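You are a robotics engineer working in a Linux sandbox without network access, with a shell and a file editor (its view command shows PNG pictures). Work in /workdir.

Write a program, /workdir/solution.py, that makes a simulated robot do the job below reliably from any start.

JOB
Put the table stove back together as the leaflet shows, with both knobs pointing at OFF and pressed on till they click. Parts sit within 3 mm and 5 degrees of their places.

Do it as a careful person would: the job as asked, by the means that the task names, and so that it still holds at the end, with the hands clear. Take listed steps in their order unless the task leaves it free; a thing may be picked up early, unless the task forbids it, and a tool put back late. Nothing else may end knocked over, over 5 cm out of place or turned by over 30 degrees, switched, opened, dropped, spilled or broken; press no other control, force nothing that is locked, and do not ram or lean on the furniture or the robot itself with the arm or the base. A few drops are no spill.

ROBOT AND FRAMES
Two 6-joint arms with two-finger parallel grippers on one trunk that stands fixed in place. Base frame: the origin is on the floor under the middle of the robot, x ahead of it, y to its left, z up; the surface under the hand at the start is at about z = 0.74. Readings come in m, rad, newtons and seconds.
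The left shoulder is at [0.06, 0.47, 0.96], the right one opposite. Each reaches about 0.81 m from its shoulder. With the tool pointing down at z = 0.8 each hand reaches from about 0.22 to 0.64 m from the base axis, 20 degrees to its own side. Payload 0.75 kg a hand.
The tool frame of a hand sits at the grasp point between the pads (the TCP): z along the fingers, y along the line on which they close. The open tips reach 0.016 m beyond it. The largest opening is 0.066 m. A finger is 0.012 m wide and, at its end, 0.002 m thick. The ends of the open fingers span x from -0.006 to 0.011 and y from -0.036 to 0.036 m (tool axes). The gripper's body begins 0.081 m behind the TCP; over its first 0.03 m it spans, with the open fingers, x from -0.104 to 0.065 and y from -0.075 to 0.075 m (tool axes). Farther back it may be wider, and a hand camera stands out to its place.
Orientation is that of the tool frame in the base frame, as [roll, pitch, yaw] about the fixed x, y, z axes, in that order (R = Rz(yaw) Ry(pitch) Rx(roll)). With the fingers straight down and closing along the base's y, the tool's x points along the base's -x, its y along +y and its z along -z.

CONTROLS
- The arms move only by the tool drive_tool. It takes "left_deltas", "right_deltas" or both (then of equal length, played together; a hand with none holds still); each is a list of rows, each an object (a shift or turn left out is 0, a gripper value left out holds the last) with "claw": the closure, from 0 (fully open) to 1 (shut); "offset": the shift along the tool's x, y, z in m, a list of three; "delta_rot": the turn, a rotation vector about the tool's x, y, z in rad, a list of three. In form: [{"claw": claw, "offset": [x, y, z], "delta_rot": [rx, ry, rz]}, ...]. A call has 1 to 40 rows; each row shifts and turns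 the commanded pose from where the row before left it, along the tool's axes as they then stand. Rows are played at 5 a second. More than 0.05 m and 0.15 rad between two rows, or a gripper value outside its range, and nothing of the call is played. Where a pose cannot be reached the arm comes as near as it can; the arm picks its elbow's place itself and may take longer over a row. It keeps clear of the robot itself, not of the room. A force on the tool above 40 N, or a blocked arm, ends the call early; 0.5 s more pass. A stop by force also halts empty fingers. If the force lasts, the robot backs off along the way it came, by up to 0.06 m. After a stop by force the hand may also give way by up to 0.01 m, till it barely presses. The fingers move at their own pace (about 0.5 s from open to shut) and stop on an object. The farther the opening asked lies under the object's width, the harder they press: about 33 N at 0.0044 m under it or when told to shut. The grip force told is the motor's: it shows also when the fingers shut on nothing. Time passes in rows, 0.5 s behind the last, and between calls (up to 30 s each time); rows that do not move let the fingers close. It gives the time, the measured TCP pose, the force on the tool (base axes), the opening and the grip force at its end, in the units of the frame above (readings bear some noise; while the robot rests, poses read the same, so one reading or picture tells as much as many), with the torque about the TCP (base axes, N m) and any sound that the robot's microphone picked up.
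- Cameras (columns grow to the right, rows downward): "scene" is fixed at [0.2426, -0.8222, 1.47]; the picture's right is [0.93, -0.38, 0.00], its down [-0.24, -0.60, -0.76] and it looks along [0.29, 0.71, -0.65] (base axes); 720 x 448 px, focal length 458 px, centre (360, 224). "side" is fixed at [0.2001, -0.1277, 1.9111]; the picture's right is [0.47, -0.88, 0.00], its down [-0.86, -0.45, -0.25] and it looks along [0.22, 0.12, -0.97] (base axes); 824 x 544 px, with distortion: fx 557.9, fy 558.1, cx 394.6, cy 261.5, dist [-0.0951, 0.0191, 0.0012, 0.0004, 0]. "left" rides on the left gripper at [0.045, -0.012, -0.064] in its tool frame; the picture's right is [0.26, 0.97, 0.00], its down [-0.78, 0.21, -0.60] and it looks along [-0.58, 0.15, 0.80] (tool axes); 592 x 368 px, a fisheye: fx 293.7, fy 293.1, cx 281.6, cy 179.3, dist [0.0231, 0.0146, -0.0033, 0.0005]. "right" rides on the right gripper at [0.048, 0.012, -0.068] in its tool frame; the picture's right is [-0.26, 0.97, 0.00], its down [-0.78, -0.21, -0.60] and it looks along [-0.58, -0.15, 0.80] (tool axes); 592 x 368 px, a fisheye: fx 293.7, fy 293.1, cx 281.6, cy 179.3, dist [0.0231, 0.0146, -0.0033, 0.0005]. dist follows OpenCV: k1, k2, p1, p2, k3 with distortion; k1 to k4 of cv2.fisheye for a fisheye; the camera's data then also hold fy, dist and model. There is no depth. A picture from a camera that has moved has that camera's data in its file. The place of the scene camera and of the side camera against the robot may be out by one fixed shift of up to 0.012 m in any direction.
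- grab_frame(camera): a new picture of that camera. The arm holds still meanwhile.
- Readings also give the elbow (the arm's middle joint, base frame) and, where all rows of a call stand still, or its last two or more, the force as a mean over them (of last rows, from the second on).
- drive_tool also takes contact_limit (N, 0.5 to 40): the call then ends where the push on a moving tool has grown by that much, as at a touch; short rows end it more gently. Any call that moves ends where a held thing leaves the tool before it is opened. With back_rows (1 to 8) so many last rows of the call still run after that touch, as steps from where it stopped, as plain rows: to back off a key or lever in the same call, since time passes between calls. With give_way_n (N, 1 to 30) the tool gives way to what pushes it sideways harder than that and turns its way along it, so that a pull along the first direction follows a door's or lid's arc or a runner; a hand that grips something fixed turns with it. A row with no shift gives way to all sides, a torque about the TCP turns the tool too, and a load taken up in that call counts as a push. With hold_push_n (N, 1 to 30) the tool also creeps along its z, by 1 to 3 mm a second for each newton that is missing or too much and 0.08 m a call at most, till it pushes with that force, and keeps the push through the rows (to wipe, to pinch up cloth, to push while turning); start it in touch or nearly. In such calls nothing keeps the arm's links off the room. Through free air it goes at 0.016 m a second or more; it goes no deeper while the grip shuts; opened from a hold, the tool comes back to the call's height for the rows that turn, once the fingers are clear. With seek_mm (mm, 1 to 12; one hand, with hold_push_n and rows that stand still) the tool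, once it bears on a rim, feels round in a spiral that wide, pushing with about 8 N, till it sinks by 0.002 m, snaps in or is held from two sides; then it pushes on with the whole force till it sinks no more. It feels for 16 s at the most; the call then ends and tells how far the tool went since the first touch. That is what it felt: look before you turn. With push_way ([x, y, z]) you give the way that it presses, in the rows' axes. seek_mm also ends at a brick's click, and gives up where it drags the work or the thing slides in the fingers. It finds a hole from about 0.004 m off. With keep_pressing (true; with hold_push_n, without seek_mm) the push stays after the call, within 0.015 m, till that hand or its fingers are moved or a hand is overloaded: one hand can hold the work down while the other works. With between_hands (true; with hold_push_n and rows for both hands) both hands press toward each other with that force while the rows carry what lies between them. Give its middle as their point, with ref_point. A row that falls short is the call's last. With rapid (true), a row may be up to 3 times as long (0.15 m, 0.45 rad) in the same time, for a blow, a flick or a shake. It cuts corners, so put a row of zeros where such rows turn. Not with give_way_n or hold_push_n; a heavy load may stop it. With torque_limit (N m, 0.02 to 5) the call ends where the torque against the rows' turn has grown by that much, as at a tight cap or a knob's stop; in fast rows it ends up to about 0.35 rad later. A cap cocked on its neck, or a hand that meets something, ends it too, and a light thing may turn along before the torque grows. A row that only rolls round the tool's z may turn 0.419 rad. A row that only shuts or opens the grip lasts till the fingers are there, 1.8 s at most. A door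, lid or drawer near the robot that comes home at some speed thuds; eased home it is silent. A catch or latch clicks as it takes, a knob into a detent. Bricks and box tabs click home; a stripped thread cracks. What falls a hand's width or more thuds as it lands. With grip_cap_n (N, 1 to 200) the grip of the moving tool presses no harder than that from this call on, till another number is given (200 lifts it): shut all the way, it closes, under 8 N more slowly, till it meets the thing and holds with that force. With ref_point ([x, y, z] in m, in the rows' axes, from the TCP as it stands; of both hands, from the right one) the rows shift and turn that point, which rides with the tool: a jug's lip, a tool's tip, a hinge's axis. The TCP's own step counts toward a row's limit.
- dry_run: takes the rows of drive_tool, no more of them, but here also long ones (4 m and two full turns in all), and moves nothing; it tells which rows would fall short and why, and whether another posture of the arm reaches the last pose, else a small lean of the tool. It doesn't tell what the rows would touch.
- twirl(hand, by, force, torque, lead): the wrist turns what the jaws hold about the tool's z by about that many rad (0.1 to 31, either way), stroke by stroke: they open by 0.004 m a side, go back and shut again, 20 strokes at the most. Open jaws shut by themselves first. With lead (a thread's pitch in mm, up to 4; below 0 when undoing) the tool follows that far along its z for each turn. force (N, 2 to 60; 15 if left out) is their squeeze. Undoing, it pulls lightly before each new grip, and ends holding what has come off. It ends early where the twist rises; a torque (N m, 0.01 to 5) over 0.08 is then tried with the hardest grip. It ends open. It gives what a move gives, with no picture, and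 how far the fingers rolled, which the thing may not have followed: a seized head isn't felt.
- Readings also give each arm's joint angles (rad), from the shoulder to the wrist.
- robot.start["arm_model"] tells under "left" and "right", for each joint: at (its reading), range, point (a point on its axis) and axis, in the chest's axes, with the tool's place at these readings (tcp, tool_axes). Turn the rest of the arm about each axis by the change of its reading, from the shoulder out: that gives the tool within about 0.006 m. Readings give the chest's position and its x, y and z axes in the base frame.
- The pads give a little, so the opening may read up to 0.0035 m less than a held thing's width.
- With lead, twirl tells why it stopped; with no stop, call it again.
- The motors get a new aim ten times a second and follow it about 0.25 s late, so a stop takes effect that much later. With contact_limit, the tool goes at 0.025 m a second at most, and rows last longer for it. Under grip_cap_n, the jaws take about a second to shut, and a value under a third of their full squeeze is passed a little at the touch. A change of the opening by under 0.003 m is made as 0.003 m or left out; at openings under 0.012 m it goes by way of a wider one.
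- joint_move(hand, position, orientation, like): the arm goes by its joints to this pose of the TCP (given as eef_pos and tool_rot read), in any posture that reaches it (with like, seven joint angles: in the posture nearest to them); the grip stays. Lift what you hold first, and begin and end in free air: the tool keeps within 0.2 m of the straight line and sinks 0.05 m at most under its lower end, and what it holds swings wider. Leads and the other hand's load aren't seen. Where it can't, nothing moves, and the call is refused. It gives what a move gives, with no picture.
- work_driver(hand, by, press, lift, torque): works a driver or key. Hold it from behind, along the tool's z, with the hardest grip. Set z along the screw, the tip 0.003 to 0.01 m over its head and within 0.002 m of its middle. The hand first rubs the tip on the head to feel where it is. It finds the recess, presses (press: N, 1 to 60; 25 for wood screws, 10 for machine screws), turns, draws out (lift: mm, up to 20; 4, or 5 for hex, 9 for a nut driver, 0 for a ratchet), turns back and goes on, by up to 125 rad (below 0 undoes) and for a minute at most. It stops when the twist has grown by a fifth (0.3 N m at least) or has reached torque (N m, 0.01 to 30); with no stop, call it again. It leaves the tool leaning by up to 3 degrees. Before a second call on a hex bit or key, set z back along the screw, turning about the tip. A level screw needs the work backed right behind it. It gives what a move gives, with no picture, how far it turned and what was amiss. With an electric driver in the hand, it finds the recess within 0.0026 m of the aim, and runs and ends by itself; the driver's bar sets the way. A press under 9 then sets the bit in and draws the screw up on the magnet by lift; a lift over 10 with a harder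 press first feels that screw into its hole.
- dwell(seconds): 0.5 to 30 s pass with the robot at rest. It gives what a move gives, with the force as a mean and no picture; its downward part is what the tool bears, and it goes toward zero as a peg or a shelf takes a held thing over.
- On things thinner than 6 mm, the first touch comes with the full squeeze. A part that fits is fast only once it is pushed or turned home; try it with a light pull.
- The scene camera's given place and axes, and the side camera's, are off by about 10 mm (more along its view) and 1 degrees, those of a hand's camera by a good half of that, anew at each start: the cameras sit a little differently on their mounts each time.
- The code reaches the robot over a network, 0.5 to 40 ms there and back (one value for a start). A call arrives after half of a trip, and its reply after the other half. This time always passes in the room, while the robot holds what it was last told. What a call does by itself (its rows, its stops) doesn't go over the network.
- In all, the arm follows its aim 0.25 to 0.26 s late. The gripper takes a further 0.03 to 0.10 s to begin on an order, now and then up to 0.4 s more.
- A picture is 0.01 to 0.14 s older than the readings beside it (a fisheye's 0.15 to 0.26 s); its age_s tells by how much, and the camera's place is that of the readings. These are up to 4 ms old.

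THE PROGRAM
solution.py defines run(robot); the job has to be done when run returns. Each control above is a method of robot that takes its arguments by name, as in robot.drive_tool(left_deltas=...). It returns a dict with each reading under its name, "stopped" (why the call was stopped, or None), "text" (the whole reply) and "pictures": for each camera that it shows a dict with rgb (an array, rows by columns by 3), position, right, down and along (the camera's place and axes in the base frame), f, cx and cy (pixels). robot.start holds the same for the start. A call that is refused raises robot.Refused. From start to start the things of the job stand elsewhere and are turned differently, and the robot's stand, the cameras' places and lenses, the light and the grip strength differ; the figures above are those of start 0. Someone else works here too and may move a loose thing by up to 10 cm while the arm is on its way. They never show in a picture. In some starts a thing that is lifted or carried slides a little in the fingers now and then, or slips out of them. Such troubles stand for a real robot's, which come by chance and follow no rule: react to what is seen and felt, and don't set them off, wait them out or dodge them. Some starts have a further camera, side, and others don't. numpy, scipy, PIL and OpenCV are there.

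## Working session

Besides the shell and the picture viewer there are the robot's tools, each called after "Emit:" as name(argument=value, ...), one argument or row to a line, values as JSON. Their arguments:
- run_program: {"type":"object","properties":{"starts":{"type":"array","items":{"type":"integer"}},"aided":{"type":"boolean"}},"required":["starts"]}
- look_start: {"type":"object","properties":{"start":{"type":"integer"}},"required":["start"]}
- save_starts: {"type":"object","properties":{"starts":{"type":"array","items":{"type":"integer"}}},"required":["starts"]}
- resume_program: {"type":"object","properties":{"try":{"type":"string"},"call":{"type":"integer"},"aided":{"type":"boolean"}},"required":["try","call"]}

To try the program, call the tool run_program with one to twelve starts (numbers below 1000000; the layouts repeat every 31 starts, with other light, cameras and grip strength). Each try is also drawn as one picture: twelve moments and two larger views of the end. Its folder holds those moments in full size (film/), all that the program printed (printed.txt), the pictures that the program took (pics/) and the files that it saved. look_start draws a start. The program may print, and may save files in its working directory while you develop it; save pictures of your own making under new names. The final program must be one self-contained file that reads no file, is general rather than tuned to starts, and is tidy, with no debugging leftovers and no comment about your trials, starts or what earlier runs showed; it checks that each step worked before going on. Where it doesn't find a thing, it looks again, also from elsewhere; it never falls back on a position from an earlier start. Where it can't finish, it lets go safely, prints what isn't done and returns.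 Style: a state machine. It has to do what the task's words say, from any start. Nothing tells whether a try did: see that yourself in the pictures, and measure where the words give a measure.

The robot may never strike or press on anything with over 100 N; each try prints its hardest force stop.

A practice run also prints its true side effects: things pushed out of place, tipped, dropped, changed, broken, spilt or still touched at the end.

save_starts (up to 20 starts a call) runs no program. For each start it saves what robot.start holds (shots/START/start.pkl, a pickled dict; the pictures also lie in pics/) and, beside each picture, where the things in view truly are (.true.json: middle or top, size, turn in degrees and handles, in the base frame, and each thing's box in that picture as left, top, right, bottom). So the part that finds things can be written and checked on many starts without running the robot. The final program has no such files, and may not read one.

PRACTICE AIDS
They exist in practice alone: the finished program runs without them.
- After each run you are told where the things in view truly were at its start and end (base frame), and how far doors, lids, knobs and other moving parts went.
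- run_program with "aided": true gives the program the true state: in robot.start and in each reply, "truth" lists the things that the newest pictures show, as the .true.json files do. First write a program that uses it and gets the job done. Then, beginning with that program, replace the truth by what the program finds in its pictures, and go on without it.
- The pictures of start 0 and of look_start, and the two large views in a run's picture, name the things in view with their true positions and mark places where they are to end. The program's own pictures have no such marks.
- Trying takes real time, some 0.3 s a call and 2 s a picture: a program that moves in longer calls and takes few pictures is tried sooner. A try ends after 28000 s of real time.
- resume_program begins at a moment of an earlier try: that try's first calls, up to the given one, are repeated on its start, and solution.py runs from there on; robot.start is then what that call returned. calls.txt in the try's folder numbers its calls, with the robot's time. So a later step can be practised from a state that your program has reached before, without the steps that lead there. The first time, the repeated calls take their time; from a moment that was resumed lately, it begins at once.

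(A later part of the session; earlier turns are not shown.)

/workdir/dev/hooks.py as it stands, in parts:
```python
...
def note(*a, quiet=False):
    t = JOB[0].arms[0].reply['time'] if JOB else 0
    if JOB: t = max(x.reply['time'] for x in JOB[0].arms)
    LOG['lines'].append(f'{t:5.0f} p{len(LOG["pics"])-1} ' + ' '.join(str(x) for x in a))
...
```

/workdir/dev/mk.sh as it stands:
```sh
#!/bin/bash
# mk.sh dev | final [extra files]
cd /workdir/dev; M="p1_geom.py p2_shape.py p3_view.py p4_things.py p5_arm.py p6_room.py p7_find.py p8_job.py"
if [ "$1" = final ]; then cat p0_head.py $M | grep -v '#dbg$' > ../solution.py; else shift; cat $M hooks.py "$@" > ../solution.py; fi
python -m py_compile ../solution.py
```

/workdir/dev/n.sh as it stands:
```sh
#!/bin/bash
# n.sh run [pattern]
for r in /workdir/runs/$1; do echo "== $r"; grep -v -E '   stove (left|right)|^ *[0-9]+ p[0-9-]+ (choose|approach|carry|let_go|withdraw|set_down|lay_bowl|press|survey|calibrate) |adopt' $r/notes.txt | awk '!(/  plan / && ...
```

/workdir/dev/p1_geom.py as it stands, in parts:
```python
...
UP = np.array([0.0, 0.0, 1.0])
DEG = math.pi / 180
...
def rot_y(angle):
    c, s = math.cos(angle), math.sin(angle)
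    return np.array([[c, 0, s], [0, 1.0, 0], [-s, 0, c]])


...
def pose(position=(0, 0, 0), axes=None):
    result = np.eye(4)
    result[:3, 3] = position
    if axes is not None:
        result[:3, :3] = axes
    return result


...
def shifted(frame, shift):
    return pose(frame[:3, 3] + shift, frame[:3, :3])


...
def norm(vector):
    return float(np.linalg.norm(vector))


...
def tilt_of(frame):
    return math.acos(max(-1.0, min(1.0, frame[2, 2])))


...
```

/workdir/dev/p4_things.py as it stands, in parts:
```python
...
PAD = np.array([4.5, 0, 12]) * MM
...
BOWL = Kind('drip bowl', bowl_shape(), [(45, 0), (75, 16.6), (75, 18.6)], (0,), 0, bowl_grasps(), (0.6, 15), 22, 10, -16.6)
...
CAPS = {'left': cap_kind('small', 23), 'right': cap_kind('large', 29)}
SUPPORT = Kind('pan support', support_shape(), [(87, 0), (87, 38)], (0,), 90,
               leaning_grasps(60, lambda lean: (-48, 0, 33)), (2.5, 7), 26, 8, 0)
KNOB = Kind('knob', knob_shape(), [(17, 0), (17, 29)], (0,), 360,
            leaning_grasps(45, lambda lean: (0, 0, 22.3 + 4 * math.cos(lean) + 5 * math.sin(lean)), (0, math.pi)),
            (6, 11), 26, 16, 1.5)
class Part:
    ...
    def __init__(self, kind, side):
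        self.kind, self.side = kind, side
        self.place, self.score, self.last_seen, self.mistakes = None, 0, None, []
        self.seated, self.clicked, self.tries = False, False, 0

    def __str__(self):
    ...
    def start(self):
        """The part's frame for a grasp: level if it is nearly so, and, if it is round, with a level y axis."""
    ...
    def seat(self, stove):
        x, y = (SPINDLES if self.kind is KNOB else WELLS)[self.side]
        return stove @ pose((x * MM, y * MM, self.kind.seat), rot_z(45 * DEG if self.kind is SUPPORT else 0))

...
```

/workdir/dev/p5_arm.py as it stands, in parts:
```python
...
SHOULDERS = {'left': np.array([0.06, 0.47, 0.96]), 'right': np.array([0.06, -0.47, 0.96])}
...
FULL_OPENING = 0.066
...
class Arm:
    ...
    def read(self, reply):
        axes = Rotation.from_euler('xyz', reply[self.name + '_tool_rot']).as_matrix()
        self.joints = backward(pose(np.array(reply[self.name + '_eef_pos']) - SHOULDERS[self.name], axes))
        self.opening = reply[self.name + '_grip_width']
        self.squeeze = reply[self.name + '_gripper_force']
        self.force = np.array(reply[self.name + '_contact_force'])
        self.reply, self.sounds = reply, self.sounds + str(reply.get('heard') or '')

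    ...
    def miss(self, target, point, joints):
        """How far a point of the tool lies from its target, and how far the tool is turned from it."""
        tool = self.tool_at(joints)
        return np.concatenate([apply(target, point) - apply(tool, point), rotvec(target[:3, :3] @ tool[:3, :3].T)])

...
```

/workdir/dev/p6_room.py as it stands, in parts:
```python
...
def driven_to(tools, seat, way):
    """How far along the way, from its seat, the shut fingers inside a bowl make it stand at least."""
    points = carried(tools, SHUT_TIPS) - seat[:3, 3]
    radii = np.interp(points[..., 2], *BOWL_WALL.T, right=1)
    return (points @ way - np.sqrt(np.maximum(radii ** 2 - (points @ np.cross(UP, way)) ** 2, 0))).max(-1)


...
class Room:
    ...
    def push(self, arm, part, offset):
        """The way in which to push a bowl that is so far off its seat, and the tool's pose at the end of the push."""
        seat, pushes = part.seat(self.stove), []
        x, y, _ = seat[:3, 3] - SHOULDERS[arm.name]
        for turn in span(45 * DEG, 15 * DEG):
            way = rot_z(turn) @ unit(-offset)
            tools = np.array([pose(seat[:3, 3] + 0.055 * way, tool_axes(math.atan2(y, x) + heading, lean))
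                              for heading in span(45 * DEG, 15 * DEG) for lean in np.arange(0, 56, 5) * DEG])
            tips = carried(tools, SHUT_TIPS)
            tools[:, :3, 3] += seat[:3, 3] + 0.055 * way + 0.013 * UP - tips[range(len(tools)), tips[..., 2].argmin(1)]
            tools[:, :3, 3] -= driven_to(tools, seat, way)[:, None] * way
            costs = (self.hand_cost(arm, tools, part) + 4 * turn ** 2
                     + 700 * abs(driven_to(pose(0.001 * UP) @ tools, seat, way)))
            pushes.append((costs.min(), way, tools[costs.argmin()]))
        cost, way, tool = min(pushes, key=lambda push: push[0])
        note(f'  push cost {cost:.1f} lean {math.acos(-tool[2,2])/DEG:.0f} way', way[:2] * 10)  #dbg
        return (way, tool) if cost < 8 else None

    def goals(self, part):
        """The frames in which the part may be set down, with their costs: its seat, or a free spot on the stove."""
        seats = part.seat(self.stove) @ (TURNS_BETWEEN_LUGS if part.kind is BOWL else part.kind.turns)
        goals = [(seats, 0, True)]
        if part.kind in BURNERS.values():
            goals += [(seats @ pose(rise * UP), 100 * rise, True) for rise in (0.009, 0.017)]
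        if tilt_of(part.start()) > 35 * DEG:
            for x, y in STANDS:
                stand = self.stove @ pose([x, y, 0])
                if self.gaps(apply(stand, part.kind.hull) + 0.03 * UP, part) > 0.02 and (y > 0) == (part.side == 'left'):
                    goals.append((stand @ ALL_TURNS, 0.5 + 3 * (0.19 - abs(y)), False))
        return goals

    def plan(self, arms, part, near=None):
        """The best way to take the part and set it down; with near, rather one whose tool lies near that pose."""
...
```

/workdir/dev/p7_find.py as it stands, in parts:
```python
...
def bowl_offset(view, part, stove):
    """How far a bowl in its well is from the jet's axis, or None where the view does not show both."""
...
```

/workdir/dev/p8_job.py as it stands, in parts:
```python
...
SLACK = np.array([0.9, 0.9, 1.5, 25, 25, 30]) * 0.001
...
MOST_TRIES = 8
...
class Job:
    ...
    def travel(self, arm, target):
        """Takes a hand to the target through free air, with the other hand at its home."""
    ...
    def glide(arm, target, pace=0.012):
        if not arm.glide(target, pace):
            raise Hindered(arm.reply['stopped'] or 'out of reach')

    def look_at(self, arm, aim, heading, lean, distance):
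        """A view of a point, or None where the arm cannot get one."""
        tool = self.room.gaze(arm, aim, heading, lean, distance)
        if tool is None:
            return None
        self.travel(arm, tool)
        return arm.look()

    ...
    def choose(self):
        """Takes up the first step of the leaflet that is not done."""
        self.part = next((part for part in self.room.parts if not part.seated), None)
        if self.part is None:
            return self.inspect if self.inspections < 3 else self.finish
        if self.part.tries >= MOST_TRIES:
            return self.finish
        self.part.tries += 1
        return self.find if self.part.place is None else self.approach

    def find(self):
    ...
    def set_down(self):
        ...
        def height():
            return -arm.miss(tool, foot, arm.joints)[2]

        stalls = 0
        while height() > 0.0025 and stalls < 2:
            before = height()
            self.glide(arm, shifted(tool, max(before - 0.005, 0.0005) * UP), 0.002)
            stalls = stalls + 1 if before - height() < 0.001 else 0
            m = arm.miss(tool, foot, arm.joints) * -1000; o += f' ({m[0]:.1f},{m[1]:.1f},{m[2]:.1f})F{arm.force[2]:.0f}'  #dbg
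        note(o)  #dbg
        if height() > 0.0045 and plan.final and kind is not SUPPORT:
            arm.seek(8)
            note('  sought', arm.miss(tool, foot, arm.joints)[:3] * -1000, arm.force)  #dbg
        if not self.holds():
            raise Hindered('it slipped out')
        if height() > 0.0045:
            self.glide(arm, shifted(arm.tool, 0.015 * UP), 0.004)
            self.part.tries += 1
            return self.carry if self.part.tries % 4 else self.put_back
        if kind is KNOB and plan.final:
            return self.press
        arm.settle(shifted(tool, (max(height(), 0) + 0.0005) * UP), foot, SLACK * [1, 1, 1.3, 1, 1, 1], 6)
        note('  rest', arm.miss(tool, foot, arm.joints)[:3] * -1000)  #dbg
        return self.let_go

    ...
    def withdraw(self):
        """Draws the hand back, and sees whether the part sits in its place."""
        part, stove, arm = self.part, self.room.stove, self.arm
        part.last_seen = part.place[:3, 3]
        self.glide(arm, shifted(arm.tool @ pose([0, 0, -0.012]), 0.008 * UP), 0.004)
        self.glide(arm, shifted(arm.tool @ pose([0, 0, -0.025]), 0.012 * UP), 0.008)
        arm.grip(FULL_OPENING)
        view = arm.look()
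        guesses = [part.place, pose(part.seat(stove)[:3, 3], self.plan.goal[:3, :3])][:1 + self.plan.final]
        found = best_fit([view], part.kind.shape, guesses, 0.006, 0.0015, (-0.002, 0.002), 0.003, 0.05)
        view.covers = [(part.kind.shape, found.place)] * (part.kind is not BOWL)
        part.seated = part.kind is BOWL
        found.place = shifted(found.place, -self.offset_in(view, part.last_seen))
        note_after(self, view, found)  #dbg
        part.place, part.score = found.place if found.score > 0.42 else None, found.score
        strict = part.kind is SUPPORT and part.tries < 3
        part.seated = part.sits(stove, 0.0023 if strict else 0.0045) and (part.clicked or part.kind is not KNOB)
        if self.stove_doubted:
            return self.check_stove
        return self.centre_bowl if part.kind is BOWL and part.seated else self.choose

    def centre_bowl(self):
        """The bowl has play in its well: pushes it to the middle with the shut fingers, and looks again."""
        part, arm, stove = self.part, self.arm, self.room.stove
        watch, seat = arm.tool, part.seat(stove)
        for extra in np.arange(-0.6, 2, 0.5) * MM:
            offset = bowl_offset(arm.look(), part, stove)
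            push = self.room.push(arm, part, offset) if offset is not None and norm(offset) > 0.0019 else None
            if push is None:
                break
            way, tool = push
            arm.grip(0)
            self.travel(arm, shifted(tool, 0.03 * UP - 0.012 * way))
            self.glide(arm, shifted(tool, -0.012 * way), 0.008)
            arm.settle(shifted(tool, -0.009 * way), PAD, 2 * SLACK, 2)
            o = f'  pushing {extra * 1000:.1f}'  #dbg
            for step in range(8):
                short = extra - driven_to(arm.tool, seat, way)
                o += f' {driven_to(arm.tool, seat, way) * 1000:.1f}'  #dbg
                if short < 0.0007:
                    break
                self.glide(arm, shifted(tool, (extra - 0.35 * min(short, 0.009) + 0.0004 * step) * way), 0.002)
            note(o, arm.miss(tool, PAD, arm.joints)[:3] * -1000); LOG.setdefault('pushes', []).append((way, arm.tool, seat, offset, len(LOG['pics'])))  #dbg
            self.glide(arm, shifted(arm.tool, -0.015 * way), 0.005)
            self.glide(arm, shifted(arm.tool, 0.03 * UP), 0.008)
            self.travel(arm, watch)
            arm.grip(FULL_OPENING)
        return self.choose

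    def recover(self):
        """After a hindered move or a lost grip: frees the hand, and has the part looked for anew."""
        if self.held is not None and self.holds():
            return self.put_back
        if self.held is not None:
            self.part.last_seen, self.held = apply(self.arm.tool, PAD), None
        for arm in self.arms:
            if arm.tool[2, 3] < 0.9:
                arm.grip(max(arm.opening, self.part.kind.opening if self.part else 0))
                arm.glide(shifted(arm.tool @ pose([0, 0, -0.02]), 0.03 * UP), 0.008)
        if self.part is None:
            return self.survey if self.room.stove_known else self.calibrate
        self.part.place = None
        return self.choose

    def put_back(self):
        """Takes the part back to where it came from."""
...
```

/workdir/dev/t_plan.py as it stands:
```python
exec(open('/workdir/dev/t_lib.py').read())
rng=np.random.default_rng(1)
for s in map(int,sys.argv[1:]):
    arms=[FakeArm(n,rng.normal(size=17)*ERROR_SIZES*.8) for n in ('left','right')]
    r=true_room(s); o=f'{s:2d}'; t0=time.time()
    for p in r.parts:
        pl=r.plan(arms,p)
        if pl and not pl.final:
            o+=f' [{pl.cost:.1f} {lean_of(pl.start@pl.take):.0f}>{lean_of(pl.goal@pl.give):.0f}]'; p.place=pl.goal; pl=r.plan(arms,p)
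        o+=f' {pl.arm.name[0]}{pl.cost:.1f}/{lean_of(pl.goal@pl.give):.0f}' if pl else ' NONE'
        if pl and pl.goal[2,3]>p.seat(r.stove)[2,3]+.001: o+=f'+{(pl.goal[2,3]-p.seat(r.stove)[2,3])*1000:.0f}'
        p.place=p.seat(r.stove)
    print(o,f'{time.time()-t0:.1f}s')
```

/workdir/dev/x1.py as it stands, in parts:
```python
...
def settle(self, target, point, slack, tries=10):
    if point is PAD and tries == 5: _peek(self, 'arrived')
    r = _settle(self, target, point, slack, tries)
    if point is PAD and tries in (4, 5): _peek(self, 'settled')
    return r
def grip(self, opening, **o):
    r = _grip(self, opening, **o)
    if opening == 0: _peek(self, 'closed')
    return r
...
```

```bash
cd /workdir/dev; export OMP_NUM_THREADS=1; python - <<'E'
import re
s=open('p8_job.py').read()
a=s.index('    def centre_bowl(self):'); b=s.index('    def recover(self):')
s=s[:a]+'''    def check_bowl(self):
        """The bowl has play in its well: sees whether it has to be pushed to the middle."""
        part, stove = self.part, self.room.stove
        jet = part.seat(stove)[:3, 3] - BOWL.seat * UP
        self.arm = arm = min(self.arms, key=lambda arm: norm(jet - SHOULDERS[arm.name]))
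        arm.grip(FULL_OPENING)
        x, y, _ = jet - SHOULDERS[arm.name]
        views = (self.look_at(arm, jet, math.atan2(y, x) + turn * DEG, 20 * DEG, 0.17) for turn in (0, 35, -35))
        offsets = (bowl_offset(view, part, stove) for view in views if view)
        offset = next((offset for offset in offsets if offset is not None), None)
        if offset is not None and norm(offset) > 0.0019 and len(part.pushes) < MOST_TRIES:
            push = self.room.push(arm, part, offset)
            if push:
                part.pushes.append(push)
                return self.push_bowl
        if offset is None or norm(offset) > 0.003:
            print(f'the {part} may lie off the middle of its well')
        part.centred = True
        return self.choose

    def push_bowl(self):
        """Pushes the bowl from inside with the shut fingers, a little farther each time that it goes the same way."""
        part, arm = self.part, self.arm
        seat, (way, tool) = part.seat(self.room.stove), part.pushes[-1]
        aim = 0.0008 * sum(way @ earlier > 0.7 for earlier, _ in part.pushes) - 0.0018
        arm.grip(0)
        self.travel(arm, shifted(tool, 0.03 * UP - 0.012 * way))
        self.glide(arm, shifted(tool, -0.012 * way), 0.008)
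        arm.settle(shifted(tool, -0.009 * way), PAD, 2 * SLACK, 3)
        o = f'  pushing {aim * 1000:.1f}'  #dbg
        for step in range(8):
            short = aim - driven_to(arm.tool, seat, way)
            o += f' {driven_to(arm.tool, seat, way) * 1000:.1f}'  #dbg
            if short < 0.0007:
                break
            self.glide(arm, shifted(tool, (aim - 0.35 * min(short, 0.009) + 0.0004 * step) * way), 0.002)
        note(o, arm.miss(tool, PAD, arm.joints)[:3] * -1000)  #dbg
        self.glide(arm, shifted(arm.tool, -0.015 * way), 0.005)
        self.glide(arm, shifted(arm.tool, 0.03 * UP), 0.008)
        return self.check_bowl

'''+s[b:]
s=s.replace('''        if self.stove_doubted:
            return self.check_stove
        return self.centre_bowl if part.kind is BOWL and part.seated else self.choose
''','''        return self.check_stove if self.stove_doubted else self.choose
''')
s=s.replace('''        self.part = next((part for part in self.room.parts if not part.seated), None)
        if self.part is None:
            return self.inspect if self.inspections < 3 else self.finish
        if self.part.tries >= MOST_TRIES:
            return self.finish
        self.part.tries += 1
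        return self.find if self.part.place is None else self.approach
''','''        self.part = next((part for part in self.room.parts if not (part.seated and part.centred)), None)
        if self.part is None:
            return self.inspect if self.inspections < 3 else self.finish
        if self.part.seated:
            return self.check_bowl
        if self.part.tries >= MOST_TRIES:
            return self.finish
        self.part.tries += 1
        return self.find if self.part.place is None else self.approach
''')
s=s.replace('''        self.part.place = None
        return self.choose

    def put_back''','''        if not self.part.seated:
            self.part.place = None
        return self.choose

    def put_back''')
s=s.replace('''        if height() > 0.0045 and plan.final and kind is not SUPPORT:''','''        standing = 0.008 if kind is KNOB else 0.0045
        if height() > standing and plan.final and kind is not SUPPORT:''')
s=s.replace('''        if height() > 0.0045:
            self.glide''','''        if height() > standing:
            self.glide''')
open('p8_job.py','w').write(s)
s=open('p4_things.py').read()
s=s.replace('''        self.seated, self.clicked, self.tries = False, False, 0
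''','''        self.seated, self.clicked, self.centred = False, False, kind is not BOWL
        self.tries, self.pushes = 0, []
''')
open('p4_things.py','w').write(s)
s=open('p6_room.py').read()
s=s.replace("0.055 * way + 0.013 * UP","0.055 * way + 0.014 * UP")
s=s.replace('''        if tilt_of(part.start()) > 35 * DEG:''','''        if part.kind in CAPS.values():
            goals += [(seats @ pose(tilt * part.kind.radius * UP, rot_y(-tilt)), 15 * tilt, True) for tilt in (5 * DEG, 10 * DEG)]
        if tilt_of(part.start()) > 35 * DEG:''')
open('p6_room.py','w').write(s)
E
python t_plan.py 10 10 10 10 10 10 2 15 18 20 2>&1
```

```text
10 l0.7/40 r0.2/35 l4.9/60+9 r0.6/30 l5.1/60+2 r0.6/30 l3.7/40 r0.4/20 r1.3/30 r0.2/15 2.4s
10 l0.7/40 r0.2/35 l4.8/60+9 r0.6/30 l5.0/60+2 r0.6/30 l3.4/40 r0.4/20 r1.2/25 r0.2/15 2.3s
10 l0.7/40 r0.2/35 l4.8/60+9 r0.7/35 l4.9/55+4 r0.6/30 l3.4/40 r0.5/25 r1.2/25 r0.2/15 2.4s
10 l0.5/35 r0.1/35 l3.4/55+9 r0.6/35 l2.9/55 r0.6/35 l2.3/35 r0.5/25 r1.2/30 r0.2/15 2.3s
10 l0.8/40 r0.1/35 l4.9/60+9 r0.6/30 l5.1/60+2 r0.6/30 l3.5/40 r0.5/20 r1.0/25 r0.2/15 2.3s
10 l0.6/35 r0.1/35 l3.7/55+9 r0.7/35 l3.2/55 r0.7/35 l3.2/40 r0.6/30 r1.5/30 r0.3/20 2.5s
 2 l0.1/35 r0.2/35 [1.0 29>50] l0.8/35 r0.4/30 l0.6/40 r0.4/20 l1.1/35 r0.2/15 l1.1/35 r0.2/15 4.0s
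15 l0.2/35 r0.2/35 [1.1 10>70] l0.3/25 r0.9/40 l0.4/20 r1.1/40 l0.2/10 r0.4/25 l0.2/10 l1.4/25 3.4s
18 l0.2/35 r0.2/35 l0.9/40 r0.5/25 l1.0/40 r0.5/25 l0.4/30 r0.2/15 l1.5/35 r0.2/15 2.8s
20 l0.2/35 r0.2/35 l0.8/35 r0.1/5 l0.8/35 r0.1/10 l0.4/25 r0.0/0 r0.4/5 r0.1/0 2.8s
```

```bash
cd /workdir/dev; export OMP_NUM_THREADS=1; python - <<'E'
s=open('p8_job.py').read()
s=s.replace('''        if self.part.seated:
            return self.check_bowl
        if self.part.tries >= MOST_TRIES:
            return self.finish
        self.part.tries += 1
        return self.find''','''        self.part.tries += 1
        if self.part.seated:
            self.part.centred = self.part.tries > MOST_TRIES
            return self.check_bowl
        if self.part.tries > MOST_TRIES:
            return self.finish
        return self.find''')
open('p8_job.py','w').write(s)
E
./mk.sh dev; cat t_knob.py
```

```text
exec(open('/workdir/dev/t_lib.py').read())
for run in sorted(glob.glob('runs/'+sys.argv[1]+'_start*')):
    run=run.split('/')[1]; L=load(run); K=[k for k in L['keeps'] if k['kind']=='knob' and k['tag'] in('pre','load')]
    for a,b in zip(K,K[1:]):
        if a['tag']=='pre' and b['tag']=='load':
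            def tr(k):
                c=apply(k['place'],KNOB.middle); return min([(p,t) for kk,p,t in true_parts(L,k['pic']) if kk is KNOB],key=lambda x:norm(x[0]-c))
            (pa,ta),(pb,tb)=tr(a),tr(b); R=levelled(a['place'])[:3,:3]
            tool=L['pics'][b['pic']]['camera']@inverse(L['pics'][b['pic']]['mount'])
            print(run[4:],a['pic'],L['pics'][b['pic']]['arm'][0],'hd',int(np.sign(-tool[:3,0]@R[:,0])),f'lean {lean_of(tool):.0f}','pre-true',R.T@(apply(a['place'],KNOB.middle)-pa)*1000,'moved',R.T@(pb-pa)*1000,'pad-true',R.T@(apply(tool,PAD)-pb)*1000,'tilt',tb['tilt'],'dyaw',tb['yaw']-ta['yaw'])
```

Emit:
run_program(
  starts=[10,12,13,16,18,19],
  aided=true,
)

```text
start 10: the program ran to its end; ended at 770 s after 470 calls; force stops 0; side effects: none; picture: runs/028_start10/film.png
truly, at the start (base frame, m): table stove middle [0.66, -0.1, 0.782], turned -90.0 degrees; drip bowl middle [0.528, 0.289, 0.757], turned -88.0 degrees; pan support middle [0.742, 0.374, 0.766], turned 74.0 degrees; small burner middle [0.43, 0.135, 0.76], turned 89.0 degrees; small burner cap middle [0.431, 0.02, 0.755], turned 116.0 degrees; drip bowl middle [0.478, -0.535, 0.757], turned -6.0 degrees; pan support middle [0.698, -0.465, 0.767], turned -45.0 degrees; large burner middle [0.453, -0.301, 0.768], turned -45.0 degrees; large burner cap middle [0.519, -0.402, 0.755], turned -9.0 degrees; stove knob middle [0.465, -0.069, 0.762], turned -125.0 degrees; stove knob middle [0.465, -0.131, 0.762], turned -55.0 degrees; narrow white board middle [0.465, -0.1, 0.744], turned -90.0 degrees
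truly, at the end (base frame, m): table stove middle [0.66, -0.1, 0.782], turned -90.0 degrees; drip bowl middle [0.687, 0.021, 0.8], turned -24.0 degrees; pan support middle [0.742, 0.374, 0.766], turned 74.0 degrees; small burner middle [0.686, 0.022, 0.805], turned 158.0 degrees; small burner cap middle [0.686, 0.023, 0.826], turned 165.0 degrees; drip bowl middle [0.685, -0.222, 0.8], turned 97.0 degrees; pan support middle [0.698, -0.465, 0.767], turned -45.0 degrees; large burner middle [0.686, -0.222, 0.805], turned 56.0 degrees; large burner cap middle [0.519, -0.402, 0.755], turned -9.0 degrees; stove knob middle [0.465, -0.069, 0.762], turned -125.0 degrees; stove knob middle [0.465, -0.131, 0.762], turned -55.0 degrees; white cake box right front ear middle [0.511, 0.549, 0.741], turned to -0.0 degrees (shut 90.0, open 0.0); white cake box inner wall middle [0.458, 0.66, 0.741], turned to -0.0 degrees (shut 90.0, open 0.0); white cake box wall top middle [0.485, 0.66, 0.741], turned to -0.0 degrees (shut 90.0, open 0.0); white cake box front wall middle [0.513, 0.66, 0.741], turned to -0.0 degrees (shut 90.0, open 0.0); long grey board middle [0.61, -0.465, 0.744], turned -90.0 degrees
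truly, parts that move: white cake box right side turns from 90 (shut) to 0 (open) degrees: -0 at the start, -0 to -0 on the way, -0 at the end; white cake box right front ear turns from 90 (shut) to 0 (open) degrees: -0 at the start, -0 to -0 on the way, -0 at the end; white cake box right back ear turns from 90 (shut) to 0 (open) degrees: 0 at the start, 0 to 0 on the way, 0 at the end; white cake box inner wall turns from 90 (shut) to 0 (open) degrees: -0 at the start, -0 to -0 on the way, -0 at the end; white cake box wall top turns from 90 (shut) to 0 (open) degrees: -0 at the start, -0 to -0 on the way, -0 at the end; white cake box front wall turns from 90 (shut) to 0 (open) degrees: -0 at the start, -0 to -0 on the way, -0 at the end; white cake box right lid wing turns from 90 (shut) to 0 (open) degrees: 0 at the start, 0 to 0 on the way, 0 at the end
not done: the right large cap is not in its place
not done: the left pan support is not in its place
not done: the right pan support is not in its place
not done: the left knob is not in its place
not done: the right knob is not in its place
tries [2, 2, 2, 1, 1, 9, 0, 0, 0, 0] cpu 84

start 12: the program ran to its end; ended at 822 s after 550 calls; force stops 0; side effects: none; picture: runs/028_start12/film.png
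truly, at the start (base frame, m): table stove middle [0.56, 0.0, 0.782], turned -90.0 degrees; drip bowl middle [0.446, 0.376, 0.757], turned -88.0 degrees; pan support middle [0.704, 0.41, 0.766], turned 47.0 degrees; small burner middle [0.381, 0.194, 0.768], turned 92.0 degrees; small burner cap middle [0.376, 0.105, 0.755], turned 163.0 degrees; drip bowl middle [0.364, -0.346, 0.757], turned 106.0 degrees; pan support middle [0.598, -0.365, 0.767], turned -45.0 degrees; large burner middle [0.365, -0.2, 0.768], turned 22.0 degrees; large burner cap middle [0.365, -0.09, 0.755], turned -90.0 degrees; stove knob middle [0.365, 0.031, 0.762], turned -125.0 degrees; stove knob middle [0.365, -0.031, 0.762], turned -55.0 degrees; narrow white board middle [0.365, 0.0, 0.744], turned -90.0 degrees; long grey board middle [0.51, -0.365, 0.744], turned -90.0 degrees; long white board middle [0.546, 0.379, 0.744], turned -88.0 degrees
truly, at the end (base frame, m): table stove middle [0.56, 0.0, 0.782], turned -90.0 degrees; drip bowl middle [0.585, 0.121, 0.8], turned -65.0 degrees; pan support middle [0.587, 0.122, 0.827], turned 45.0 degrees; small burner middle [0.586, 0.122, 0.805], turned 62.0 degrees; small burner cap middle [0.585, 0.122, 0.826], turned 156.0 degrees; drip bowl middle [0.586, -0.122, 0.8], turned 9.0 degrees; pan support middle [0.586, -0.121, 0.827], turned -45.0 degrees; large burner middle [0.586, -0.122, 0.805], turned -21.0 degrees; large burner cap middle [0.586, -0.122, 0.826], turned -110.0 degrees; stove knob middle [0.464, 0.033, 0.824], turned -90.0 degrees; stove knob middle [0.464, -0.033, 0.824], turned -90.0 degrees; white cake box right front ear middle [0.411, 0.649, 0.741], turned to -0.0 degrees (shut 90.0, open 0.0); long grey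 board middle [0.51, -0.365, 0.744], turned -90.0 degrees; long white board middle [0.546, 0.379, 0.744], turned -88.0 degrees; white cake box right side middle [0.518, 0.649, 0.741], turned to -0.0 degrees (shut 90.0, open 0.0); white cake box inner wall middle [0.358, 0.76, 0.741], turned to -0.0 degrees (shut 90.0, open 0.0)
truly, parts that move: white cake box right side turns from 90 (shut) to 0 (open) degrees: -0 at the start, -0 to -0 on the way, -0 at the end; white cake box right back ear turns from 90 (shut) to 0 (open) degrees: 0 at the start, 0 to 0 on the way, 0 at the end; white cake box right front ear turns from 90 (shut) to 0 (open) degrees: -0 at the start, -0 to -0 on the way, -0 at the end; white cake box inner wall turns from 90 (shut) to 0 (open) degrees: -0 at the start, -0 to -0 on the way, -0 at the end; white cake box right lid wing turns from 90 (shut) to 0 (open) degrees: 0 at the start, 0 to 0 on the way, 0 at the end; white cake box back wall turns from 90 (shut) to 0 (open) degrees: 0 at the start, 0 to 0 on the way, 0 at the end; white cake box lid turns from 90 (shut) to 0 (open) degrees: 0 at the start, 0 to 0 on the way, 0 at the end
tries [2, 2, 1, 1, 1, 1, 1, 1, 1, 1] cpu 66

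start 13: the program ran to its end; ended at 885 s after 624 calls; force stops 0; side effects: none; picture: runs/028_start13/film.png
truly, at the start (base frame, m): table stove middle [0.56, 0.0, 0.782], turned -90.0 degrees; drip bowl middle [0.402, 0.391, 0.757], turned -83.0 degrees; pan support middle [0.606, 0.478, 0.767], turned -78.0 degrees; small burner middle [0.358, 0.215, 0.768], turned -6.0 degrees; small burner cap middle [0.355, 0.096, 0.755], turned -91.0 degrees; drip bowl middle [0.371, -0.377, 0.757], turned 97.0 degrees; pan support middle [0.598, -0.365, 0.767], turned -45.0 degrees; large burner middle [0.338, -0.186, 0.768], turned 170.0 degrees; large burner cap middle [0.353, -0.084, 0.755], turned -91.0 degrees; stove knob middle [0.354, 0.037, 0.762], turned -126.0 degrees; stove knob middle [0.354, -0.025, 0.762], turned -56.0 degrees; narrow white board middle [0.354, 0.006, 0.744], turned -91.0 degrees; long grey board middle [0.51, -0.365, 0.744], turned -90.0 degrees; long white board middle [0.501, 0.404, 0.744], turned -83.0 degrees
truly, at the end (base frame, m): table stove middle [0.56, 0.0, 0.782], turned -90.0 degrees; drip bowl middle [0.585, 0.123, 0.8], turned -35.0 degrees; pan support middle [0.587, 0.122, 0.827], turned -134.0 degrees; small burner middle [0.585, 0.123, 0.805], turned 55.0 degrees; small burner cap middle [0.585, 0.123, 0.826], turned -51.0 degrees; drip bowl middle [0.587, -0.121, 0.8], turned 65.0 degrees; pan support middle [0.585, -0.122, 0.827], turned -45.0 degrees; large burner middle [0.586, -0.122, 0.805], turned 107.0 degrees; large burner cap middle [0.586, -0.122, 0.826], turned -69.0 degrees; stove knob middle [0.464, 0.033, 0.824], turned -90.0 degrees; stove knob middle [0.464, -0.033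, 0.824], turned -89.0 degrees; long white board middle [0.501, 0.404, 0.744], turned -83.0 degrees; white cake box right front ear middle [0.411, 0.65, 0.741], turned to -0.0 degrees (shut 90.0, open 0.0); long grey board middle [0.51, -0.365, 0.744], turned -90.0 degrees; white cake box right side middle [0.518, 0.65, 0.741], turned to -0.0 degrees (shut 90.0, open 0.0); white cake box inner wall middle [0.358, 0.76, 0.741], turned to -0.0 degrees (shut 90.0, open 0.0)
truly, parts that move: white cake box right side turns from 90 (shut) to 0 (open) degrees: -0 at the start, -0 to -0 on the way, -0 at the end; white cake box right back ear turns from 90 (shut) to 0 (open) degrees: 0 at the start, 0 to 0 on the way, 0 at the end; white cake box right front ear turns from 90 (shut) to 0 (open) degrees: -0 at the start, -0 to -0 on the way, -0 at the end; white cake box inner wall turns from 90 (shut) to 0 (open) degrees: -0 at the start, -0 to -0 on the way, -0 at the end; white cake box front wall turns from 90 (shut) to 0 (open) degrees: -0 at the start, -0 to -0 on the way, -0 at the end; white cake box right lid wing turns from 90 (shut) to 0 (open) degrees: 0 at the start, 0 to 0 on the way, 0 at the end
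left pan support: stopped in row 6 (left hand): the held thing left the tool; the commanded pose is now the measured one
tries [2, 2, 1, 1, 1, 2, 2, 1, 1, 1] cpu 62

start 16: the program ran to its end; ended at 761 s after 516 calls; force stops 0; side effects: none; picture: runs/028_start16/film.png
truly, at the start (base frame, m): table stove middle [0.51, 0.06, 0.782], turned -90.0 degrees; drip bowl middle [0.337, 0.441, 0.757], turned 164.0 degrees; pan support middle [0.609, 0.478, 0.766], turned 175.0 degrees; small burner middle [0.313, 0.259, 0.768], turned -153.0 degrees; small burner cap middle [0.293, 0.182, 0.755], turned 28.0 degrees; drip bowl middle [0.343, -0.296, 0.757], turned -91.0 degrees; pan support middle [0.53, -0.283, 0.767], turned -92.0 degrees; large burner middle [0.296, -0.135, 0.768], turned -35.0 degrees; large burner cap middle [0.309, -0.034, 0.755], turned -89.0 degrees; stove knob middle [0.307, 0.087, 0.762], turned -124.0 degrees; stove knob middle [0.308, 0.025, 0.762], turned -54.0 degrees; narrow white board middle [0.307, 0.056, 0.744], turned -89.0 degrees; long grey board middle [0.443, -0.298, 0.744], turned -91.0 degrees; long white board middle [0.482, 0.426, 0.744], turned -93.0 degrees
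truly, at the end (base frame, m): table stove middle [0.51, 0.06, 0.782], turned -90.0 degrees; drip bowl middle [0.535, 0.183, 0.8], turned -93.0 degrees; pan support middle [0.536, 0.183, 0.827], turned 135.0 degrees; small burner middle [0.535, 0.182, 0.805], turned -114.0 degrees; small burner cap middle [0.535, 0.183, 0.826], turned 58.0 degrees; drip bowl middle [0.536, -0.061, 0.8], turned -134.0 degrees; pan support middle [0.536, -0.062, 0.827], turned -45.0 degrees; large burner middle [0.536, -0.062, 0.805], turned 3.0 degrees; large burner cap middle [0.536, -0.062, 0.826], turned -120.0 degrees; stove knob middle [0.414, 0.092, 0.824], turned -89.0 degrees; stove knob middle [0.414, 0.026, 0.824], turned -90.0 degrees; long white board middle [0.482, 0.426, 0.744], turned -93.0 degrees; long grey board middle [0.443, -0.298, 0.744], turned -91.0 degrees; white cake box right front ear middle [0.361, 0.699, 0.741], turned to -0.0 degrees (shut 90.0, open 0.0); folded orange t-shirt middle [0.605, -0.525, 0.771], turned -89.0 degrees; white cake box right side middle [0.468, 0.699, 0.741], turned to -0.0 degrees (shut 90.0, open 0.0)
truly, parts that move: white cake box right side turns from 90 (shut) to 0 (open) degrees: -0 at the start, -0 to -0 on the way, -0 at the end; white cake box right back ear turns from 90 (shut) to 0 (open) degrees: 0 at the start, 0 to 0 on the way, 0 at the end; white cake box right front ear turns from 90 (shut) to 0 (open) degrees: -0 at the start, -0 to -0 on the way, -0 at the end; white cake box inner wall turns from 90 (shut) to 0 (open) degrees: -0 at the start, -0 to -0 on the way, -0 at the end; white cake box right lid wing turns from 90 (shut) to 0 (open) degrees: 0 at the start, 0 to 0 on the way, 0 at the end
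tries [2, 2, 1, 1, 1, 1, 1, 1, 1, 1] cpu 62

start 18: the program ran to its end; ended at 313 s after 187 calls; force stops 0; side effects: none; picture: runs/028_start18/film.png
truly, at the start (base frame, m): table stove middle [0.61, -0.05, 0.782], turned -90.0 degrees; drip bowl middle [0.442, 0.383, 0.757], turned 134.0 degrees; pan support middle [0.72, 0.423, 0.765], turned -84.0 degrees; small burner middle [0.378, 0.155, 0.768], turned 159.0 degrees; small burner cap middle [0.394, 0.046, 0.755], turned -91.0 degrees; drip bowl middle [0.416, -0.503, 0.757], turned -94.0 degrees; pan support middle [0.648, -0.415, 0.767], turned -45.0 degrees; large burner middle [0.39, -0.28, 0.76], turned 64.0 degrees; large burner cap middle [0.392, -0.134, 0.755], turned -91.0 degrees; stove knob middle [0.393, -0.013, 0.762], turned -126.0 degrees; stove knob middle [0.393, -0.075, 0.762], turned -56.0 degrees; narrow white board middle [0.393, -0.044, 0.744], turned -91.0 degrees; long white board middle [0.575, 0.353, 0.744], turned -91.0 degrees
truly, at the end (base frame, m): table stove middle [0.61, -0.05, 0.782], turned -90.0 degrees; drip bowl middle [0.627, 0.067, 0.805], turned -2.0 degrees; pan support middle [0.72, 0.423, 0.765], turned -84.0 degrees; small burner middle [0.378, 0.155, 0.768], turned 159.0 degrees; small burner cap middle [0.394, 0.046, 0.755], turned -91.0 degrees; drip bowl middle [0.416, -0.503, 0.757], turned -94.0 degrees; pan support middle [0.648, -0.415, 0.767], turned -45.0 degrees; large burner middle [0.39, -0.28, 0.76], turned 64.0 degrees; large burner cap middle [0.392, -0.134, 0.755], turned -91.0 degrees; stove knob middle [0.393, -0.013, 0.762], turned -126.0 degrees; stove knob middle [0.393, -0.075, 0.762], turned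 -56.0 degrees; white cake box right front ear middle [0.461, 0.599, 0.741], turned to -0.0 degrees (shut 90.0, open 0.0); white cake box inner wall middle [0.408, 0.71, 0.741], turned to -0.0 degrees (shut 90.0, open 0.0); long grey board middle [0.56, -0.415, 0.744], turned -90.0 degrees; white cake box wall top middle [0.435, 0.71, 0.741], turned to -0.0 degrees (shut 90.0, open 0.0); white cake box front wall middle [0.463, 0.71, 0.741], turned to -0.0 degrees (shut 90.0, open 0.0)
truly, parts that move: white cake box right side turns from 90 (shut) to 0 (open) degrees: -0 at the start, -0 to -0 on the way, -0 at the end; white cake box right back ear turns from 90 (shut) to 0 (open) degrees: 0 at the start, 0 to 0 on the way, 0 at the end; white cake box right front ear turns from 90 (shut) to 0 (open) degrees: -0 at the start, -0 to -0 on the way, -0 at the end; white cake box inner wall turns from 90 (shut) to 0 (open) degrees: -0 at the start, -0 to -0 on the way, -0 at the end; white cake box wall top turns from 90 (shut) to 0 (open) degrees: -0 at the start, -0 to -0 on the way, -0 at the end; white cake box front wall turns from 90 (shut) to 0 (open) degrees: -0 at the start, -0 to -0 on the way, -0 at the end; white cake box right lid wing turns from 90 (shut) to 0 (open) degrees: 0 at the start, 0 to 0 on the way, 0 at the end
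not done: the left drip bowl is not in its place
not done: the right drip bowl is not in its place
not done: the left small burner is not in its place
not done: the right large burner is not in its place
not done: the left small cap is not in its place
not done: the right large cap is not in its place
not done: the left pan support is not in its place
not done: the right pan support is not in its place
not done: the left knob is not in its place
not done: the right knob is not in its place
tries [9, 0, 0, 0, 0, 0, 0, 0, 0, 0] cpu 57

start 19: the program ran to its end; ended at 735 s after 504 calls; force stops 0; side effects: none; picture: runs/028_start19/film.png
truly, at the start (base frame, m): table stove middle [0.56, 0.0, 0.782], turned -90.0 degrees; drip bowl middle [0.419, 0.432, 0.757], turned 107.0 degrees; pan support middle [0.644, 0.419, 0.766], turned -98.0 degrees; small burner middle [0.358, 0.166, 0.768], turned -89.0 degrees; small burner cap middle [0.36, 0.086, 0.755], turned -89.0 degrees; drip bowl middle [0.41, -0.365, 0.757], turned -90.0 degrees; pan support middle [0.598, -0.365, 0.767], turned -45.0 degrees; large burner middle [0.325, -0.236, 0.76], turned -116.0 degrees; large burner cap middle [0.349, -0.153, 0.755], turned -169.0 degrees; stove knob middle [0.361, 0.027, 0.762], turned -124.0 degrees; stove knob middle [0.363, -0.035, 0.762], turned -54.0 degrees; narrow white board middle [0.362, -0.004, 0.744], turned -89.0 degrees; long grey board middle [0.51, -0.365, 0.744], turned -90.0 degrees; long white board middle [0.504, 0.365, 0.744], turned -86.0 degrees
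truly, at the end (base frame, m): table stove middle [0.56, 0.0, 0.782], turned -90.0 degrees; drip bowl middle [0.586, 0.123, 0.8], turned 27.0 degrees; pan support middle [0.584, 0.122, 0.827], turned -135.0 degrees; small burner middle [0.586, 0.122, 0.805], turned -104.0 degrees; small burner cap middle [0.586, 0.123, 0.826], turned -70.0 degrees; drip bowl middle [0.586, -0.123, 0.8], turned -117.0 degrees; pan support middle [0.585, -0.122, 0.827], turned -46.0 degrees; large burner middle [0.586, -0.122, 0.805], turned 114.0 degrees; large burner cap middle [0.586, -0.122, 0.826], turned -138.0 degrees; stove knob middle [0.464, 0.033, 0.824], turned -90.0 degrees; stove knob middle [0.464, -0.033, 0.824], turned -90.0 degrees; white cake box right front ear middle [0.411, 0.649, 0.741], turned to -0.0 degrees (shut 90.0, open 0.0); long grey board middle [0.51, -0.365, 0.744], turned -90.0 degrees; long white board middle [0.504, 0.365, 0.744], turned -86.0 degrees; white cake box right side middle [0.518, 0.649, 0.741], turned to -0.0 degrees (shut 90.0, open 0.0); white cake box inner wall middle [0.358, 0.76, 0.741], turned to -0.0 degrees (shut 90.0, open 0.0)
truly, parts that move: white cake box right side turns from 90 (shut) to 0 (open) degrees: -0 at the start, -0 to -0 on the way, -0 at the end; white cake box right back ear turns from 90 (shut) to 0 (open) degrees: 0 at the start, 0 to 0 on the way, 0 at the end; white cake box right front ear turns from 90 (shut) to 0 (open) degrees: -0 at the start, -0 to -0 on the way, -0 at the end; white cake box inner wall turns from 90 (shut) to 0 (open) degrees: -0 at the start, -0 to -0 on the way, -0 at the end; white cake box right lid wing turns from 90 (shut) to 0 (open) degrees: 0 at the start, 0 to 0 on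 the way, 0 at the end
tries [2, 2, 1, 1, 1, 1, 1, 1, 1, 1] cpu 63
```

```bash
cd /workdir/dev; ./n.sh 028_start18 | cut -c1-200 | head -50; ./n.sh 028_start10 | cut -c1-200 | sed -n 1,75p
```

```text
== /workdir/runs/028_start18
p21 plan left cost 0.15 lean 26>35 final True
p22 pre left drip bowl s0.82 q0.94/99 at [-169.6 434.1 -50.7] tilt 0 moved [-1.3 -0. 0.]
p22 take left drip bowl
p22 closed 11.5 33 [-0.1 -0.6 -0.7]
p23 load w 5.1 q0.52/45 [-0.8 1.7 -0.6 20.6 -14.1] TRUE [8.6 0.5 3.2] tilt 27 yaw -141 z -27
p24 load w 5.1 q0.40/36 [0.5 0.5 -2.3 8.4 10.7] TRUE [-5. -7.8 3.8] tilt 18 yaw 88 z 13
p24 stove q0.93/26 [0.2 -0.4 0.1]
p24 end miss [-1.2 -0.3 -0.6] w 6.4 far [0.9 -0.3 0.]
p24 release F [-0.4 0.5 5.2] [1. -1.4 1.] [11.6 -7.9 -3.]
p25 stove q0.90/157 [0.2 -0.3 0.7]
p25 after q0.57/77 [-6.1 -6.7 1.5] tilt 4.3 yaw -110.0 TRUE [-8.2 -5.4 4.3] tilt 6 yaw 88 z -23
p25 NO PLAN
p25 find left drip bowl
p27 NO PLAN
p27 find left drip bowl
p29 NO PLAN
p29 find left drip bowl
p31 NO PLAN
p31 find left drip bowl
p33 NO PLAN
p33 find left drip bowl
p35 NO PLAN
p35 find left drip bowl
p37 NO PLAN
p37 finish left drip bowl
== /workdir/runs/028_start10
p21 plan left cost 0.86 lean 25>40 final True
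p22 pre left drip bowl s0.69 q0.84/59 at [-132.4 387.9 -50.9] tilt 1 moved [0.6 -0.9 -0.5]
p22 plan left cost 0.90 lean 25>40 final True
p22 take left drip bowl
p22 closed 13.4 28 [-0.8 -0.3 -0.1]
p23 load w 6.2 q0.74/40 [-1.1 -0.7 0.8 2.8 -33.] TRUE [0.7 0.5 -0.1] tilt 29 yaw 3 z -23
p24 load w 5.7 q0.71/37 [-0.6 0.6 -0.2 -29.4 -52.9] TRUE [2.1 2.4 -0.4] tilt 15 yaw 66 z 12
p24 stove q1.00/10 [-0.1 -1.7 -0.4]
p24 end miss [-0.9 0.7 -1.5] w 6.4 far [0.9 -0.5 0.]
p24 release F [4.1 -3.2 4.8] [8.7 -6.5 6.4] [15.1 -11.4 0.3]
p25 stove q0.86/31 [-0.8 -2.4 0.8]
p25 after q0.84/81 [1.1 -1. 0.] tilt 0.6 yaw -120.0 TRUE [1.8 -1.4 -0.7] tilt 0 yaw 66 z -17
p25 check_bowl left drip bowl
p26 bowl q0.83/116 jet q1.00/22 [0.7 -1.] [-1.9 0.7 1.] TRUE [1.8 -1.4 -0.7] tilt 0 yaw 66 z -17
p26 plan right cost 0.13 lean 25>35 final True
p27 pre right drip bowl s0.71 q0.80/93 at [-184.1 -434.5 -50.6] tilt 1 moved [0.2 0.4 -0.5]
p27 plan right cost 0.14 lean 25>35 final True
p27 take right drip bowl
p27 closed 13.1 28 [0.2 -0.5 -0.1]
p28 load w 6.0 q0.45/43 [0.1 0.2 -1. 13.7 0.4] TRUE [3.9 -0. 1.5] tilt 27 yaw 85 z -18
p29 load w 5.6 q0.57/52 [6.2 -0.6 -0.9 48.4 -99.5] TRUE [1.6 7.1 0.9] tilt 19 yaw -173 z 11
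p29 stove q1.00/16 [0.7 0.3 -1.5]
p29 end miss [-1.5 0.7 -0.8] w 7.2 far [1. -0.1 0.]
p29 release F [-6.8 -4.2 5.5] [-4. -4.1 1.9] [11.9 4.8 -1.8]
p30 stove q0.90/106 [0.6 -0.5 0.5]
p30 after q0.86/112 [1.2 0. 0.2] tilt 0.6 yaw -90.0 TRUE [2.8 1.4 -0.7] tilt 0 yaw -174 z -17
p30 check_bowl right drip bowl
p31 bowl q0.80/111 jet q0.91/20 [1.9 0.5] [-1.9 -0.4 0.8] TRUE [2.8 1.4 -0.7] tilt 0 yaw -174 z -17
p31 push cost 0.6 lean 20 way [-9.6 -2.6]
p31 push_bowl right drip bowl
p31 pushing -1.0 -6.2 -1.9 -1.2 [1.6 -0.4 -0.3]
p31 check_bowl right drip bowl
p32 bowl q0.86/115 jet q0.95/21 [-0.6 -0.5] [-1.5 -0.4 0.8] TRUE [-0.2 0.4 -0.7] tilt 0 yaw -173 z -17
p32 plan left cost 5.44 lean 60>60 final True
p33 pre left small burner s0.76 q0.93/63 at [-230.1 234.1 -48.6] tilt 0 moved [2.6 -0.9 -2.5]
p33 plan left cost 5.54 lean 60>60 final True
p33 take left small burner
p33 closed 44.1 28 [-0. 0.2 -0.1]
p34 load w 44.1 q0.86/59 [-1.5 -0.5 1.3 9. -26.4] TRUE [0.1 0.1 -0.3] tilt 0 yaw 179 z -23
p35 load w 44.1 q0.74/46 [0.5 1.2 0.1 -2.3 4.3] TRUE [2. 0.3 -1.8] tilt 2 yaw -112 z 16
p35 stove q0.80/37 [-0.5 -1.3 -0.1]
p35 down [-0.3 -0. 1.2] (1.6,-2.1,13.3)F2 (1.0,-2.5,14.7)F0
p35 sought [0.9 -2. 8.] [-1. 0.4 1.7]
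p36 load w 44.0 q0.70/47 [0.8 -0.1 -0.1 -2. -9.9] TRUE [2. 1.6 -1.5] tilt 2 yaw -112 z 15
p36 stove q0.78/36 [-0.8 -1.3 -0.2]
p36 down [-0.1 0.5 0.1] (-1.0,-0.7,7.5)F2 (2.3,0.3,9.4)F2 (1.3,-0.4,8.6)F1
p36 sought [0. -0.1 -0.2] [-1.4 1.3 2.1]
p36 rest [0. -0.1 -0.2]
p37 stove q0.67/43 [-0.3 -1. 0.]
p37 after q0.92/61 [0.3 -0.5 0.] tilt 0.1 yaw -40.0 TRUE [0.8 -0.4 -0.5] tilt 0 yaw -112 z -23
p37 plan right cost 0.62 lean 35>35 final True
p38 pre right large burner s0.58 q0.69/52 at [-207.9 -200.9 -41.] tilt 1 moved [0.8 0.1 -2.]
p38 plan right cost 0.63 lean 35>35 final True
p38 take right large burner
p38 closed 57.1 28 [0.4 -0.2 -0.6]
p39 load w 57.1 q0.78/50 [-0.7 0.6 0.3 13.6 12.] TRUE [1.3 -0.7 1.2] tilt 0 yaw 44 z -17
p40 load w 57.1 q0.94/60 [0.2 -0.6 0.8 -3.9 -5.] TRUE [1.7 0.3 -0.1] tilt 0 yaw 144 z 17
p40 stove q0.82/14 [-1. 0.2 0.3]
p40 down [0.5 -0.4 -0.9] (-0.1,0.6,29.2)F2 (-0.2,-1.4,23.1)F-0 (2.0,0.4,23.3)F2 (2.9,1.0,23.0)F4
p40 !! right stopped in row 3 (right hand): it sank and bears again, or is held from two sides; the commanded pose is now the measured one None
p40 sought [2.7 0.5 -0.3] [0.9 -0.4 1.6]
p40 rest [0.9 -0.2 0.]
p41 stove q0.95/18 [-0.3 -0.1 -0.2]
p41 after q0.85/63 [0.1 0.3 0.2] tilt 0.1 yaw 19.8 TRUE [0.8 0.4 -0.5] tilt 0 yaw 146 z -23
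p41 plan left cost 5.02 lean 55>60 final True
p42 pre left small cap s0.78 q1.00/52 at [-229.2 119.6 -54.] tilt 0 moved [2.4 -0.6 -2.1]
p42 plan left cost 5.14 lean 55>60 final True
p42 take left small cap
p42 closed 44.5 28 [-0.8 -0. 0.7]
p43 load w 44.5 q0.66/25 [-0. 0.8 0.4 -4.3 -19.2] TRUE [-0.7 -0.1 0.5] tilt 1 yaw -154 z -17
p44 load w 44.5 q0.67/24 [0.5 -0.4 0.3 12.6 30.] TRUE [1.8 0.3 -0.1] tilt 4 yaw -105 z 31
p44 stove q0.79/19 [0.4 -1. -0.4]
p44 down [0.5 -0.5 -1.4] (0.4,-1.5,8.3)F3 (0.2,-0.9,5.3)F0 (-0.3,-0.7,2.0)F5
p44 rest [-0.3 -0.7 2.]
```

```bash
cd /workdir/dev; ./n.sh 028_start10 | cut -c1-200 | sed -n 76,130p; cat show.py; python show.py 028_start18 22 23 24 25 
```

```text
p45 stove q0.84/27 [-0.1 -1.1 -0.4]
p45 after q1.00/52 [-0.2 0.1 -0.2] tilt 0.3 yaw -40.0 TRUE [0.8 0.6 -0.] tilt 0 yaw -105 z 11
p45 plan right cost 0.62 lean 30>30 final True
p46 pre right large cap s0.31 q0.58/30 at [-140.8 -305.8 -52.3] tilt 3 moved [1.6 -3.4 1.4]
p46 find right large cap
p49 pre right large cap s0.31 q0.48/25 at [-140.7 -313.9 -52.] tilt 19 moved [0.5 -12.3 2.9]
p49 find right large cap
p52 pre right large cap s0.35 q0.54/28 at [-141.6 -304. -54.] tilt 7 moved [-0.2 -2.2 0.6]
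p52 find right large cap
p55 pre right large cap s0.36 q0.56/29 at [-140.9 -302. -56.] tilt 8 moved [0.6 -0.2 -1.]
p55 find right large cap
p58 pre right large cap s0.32 q0.50/26 at [-140.7 -301.7 -56.1] tilt 8 moved [0.7 -0.2 -1.3]
p58 find right large cap
p61 NO PLAN
p61 find right large cap
p66 pre right large cap s0.36 q0.56/29 at [-140.4 -301.9 -56.2] tilt 8 moved [1.8 -0.1 -2.4]
p66 find right large cap
p78 NO PLAN
p78 finish right large cap
exec(open('/workdir/dev/t_lib.py').read())
ims=[];labels=[]; args=[a for a in sys.argv[1:] if a!='-c']; L=None
for a in args:
    if 'start' in a: L=load(a); continue
    i=int(a); v=getview(L,i); im=None; ks=[k for k in L['keeps'] if k['pic']==i and k['tag']!='adopt']
    if '-c' in sys.argv and ks:
        k=ks[0]; im=crop(v,KINDS[k['kind']].shape,k['place'],400,30)
    else:
        for k,col in zip(ks,[(0,255,0),(0,255,255),(255,0,0)]*5): im=draw(v,KINDS[k['kind']].shape if k['kind']!='stove' else stove_shape(),k['place'],im,col)
    ims.append(im if im is not None else (255*(v.image/255.).clip(0,1)**.7).astype('uint8')); labels.append(f'{i} '+' '.join(k['tag'] for k in ks))
sheet(ims,'/tmp/a.png',cols=(4 if '-c' in sys.argv else 2 if len(ims)<5 else 3),labels=labels,scale=1 if len(ims)<5 or '-c' in sys.argv else .85)
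```

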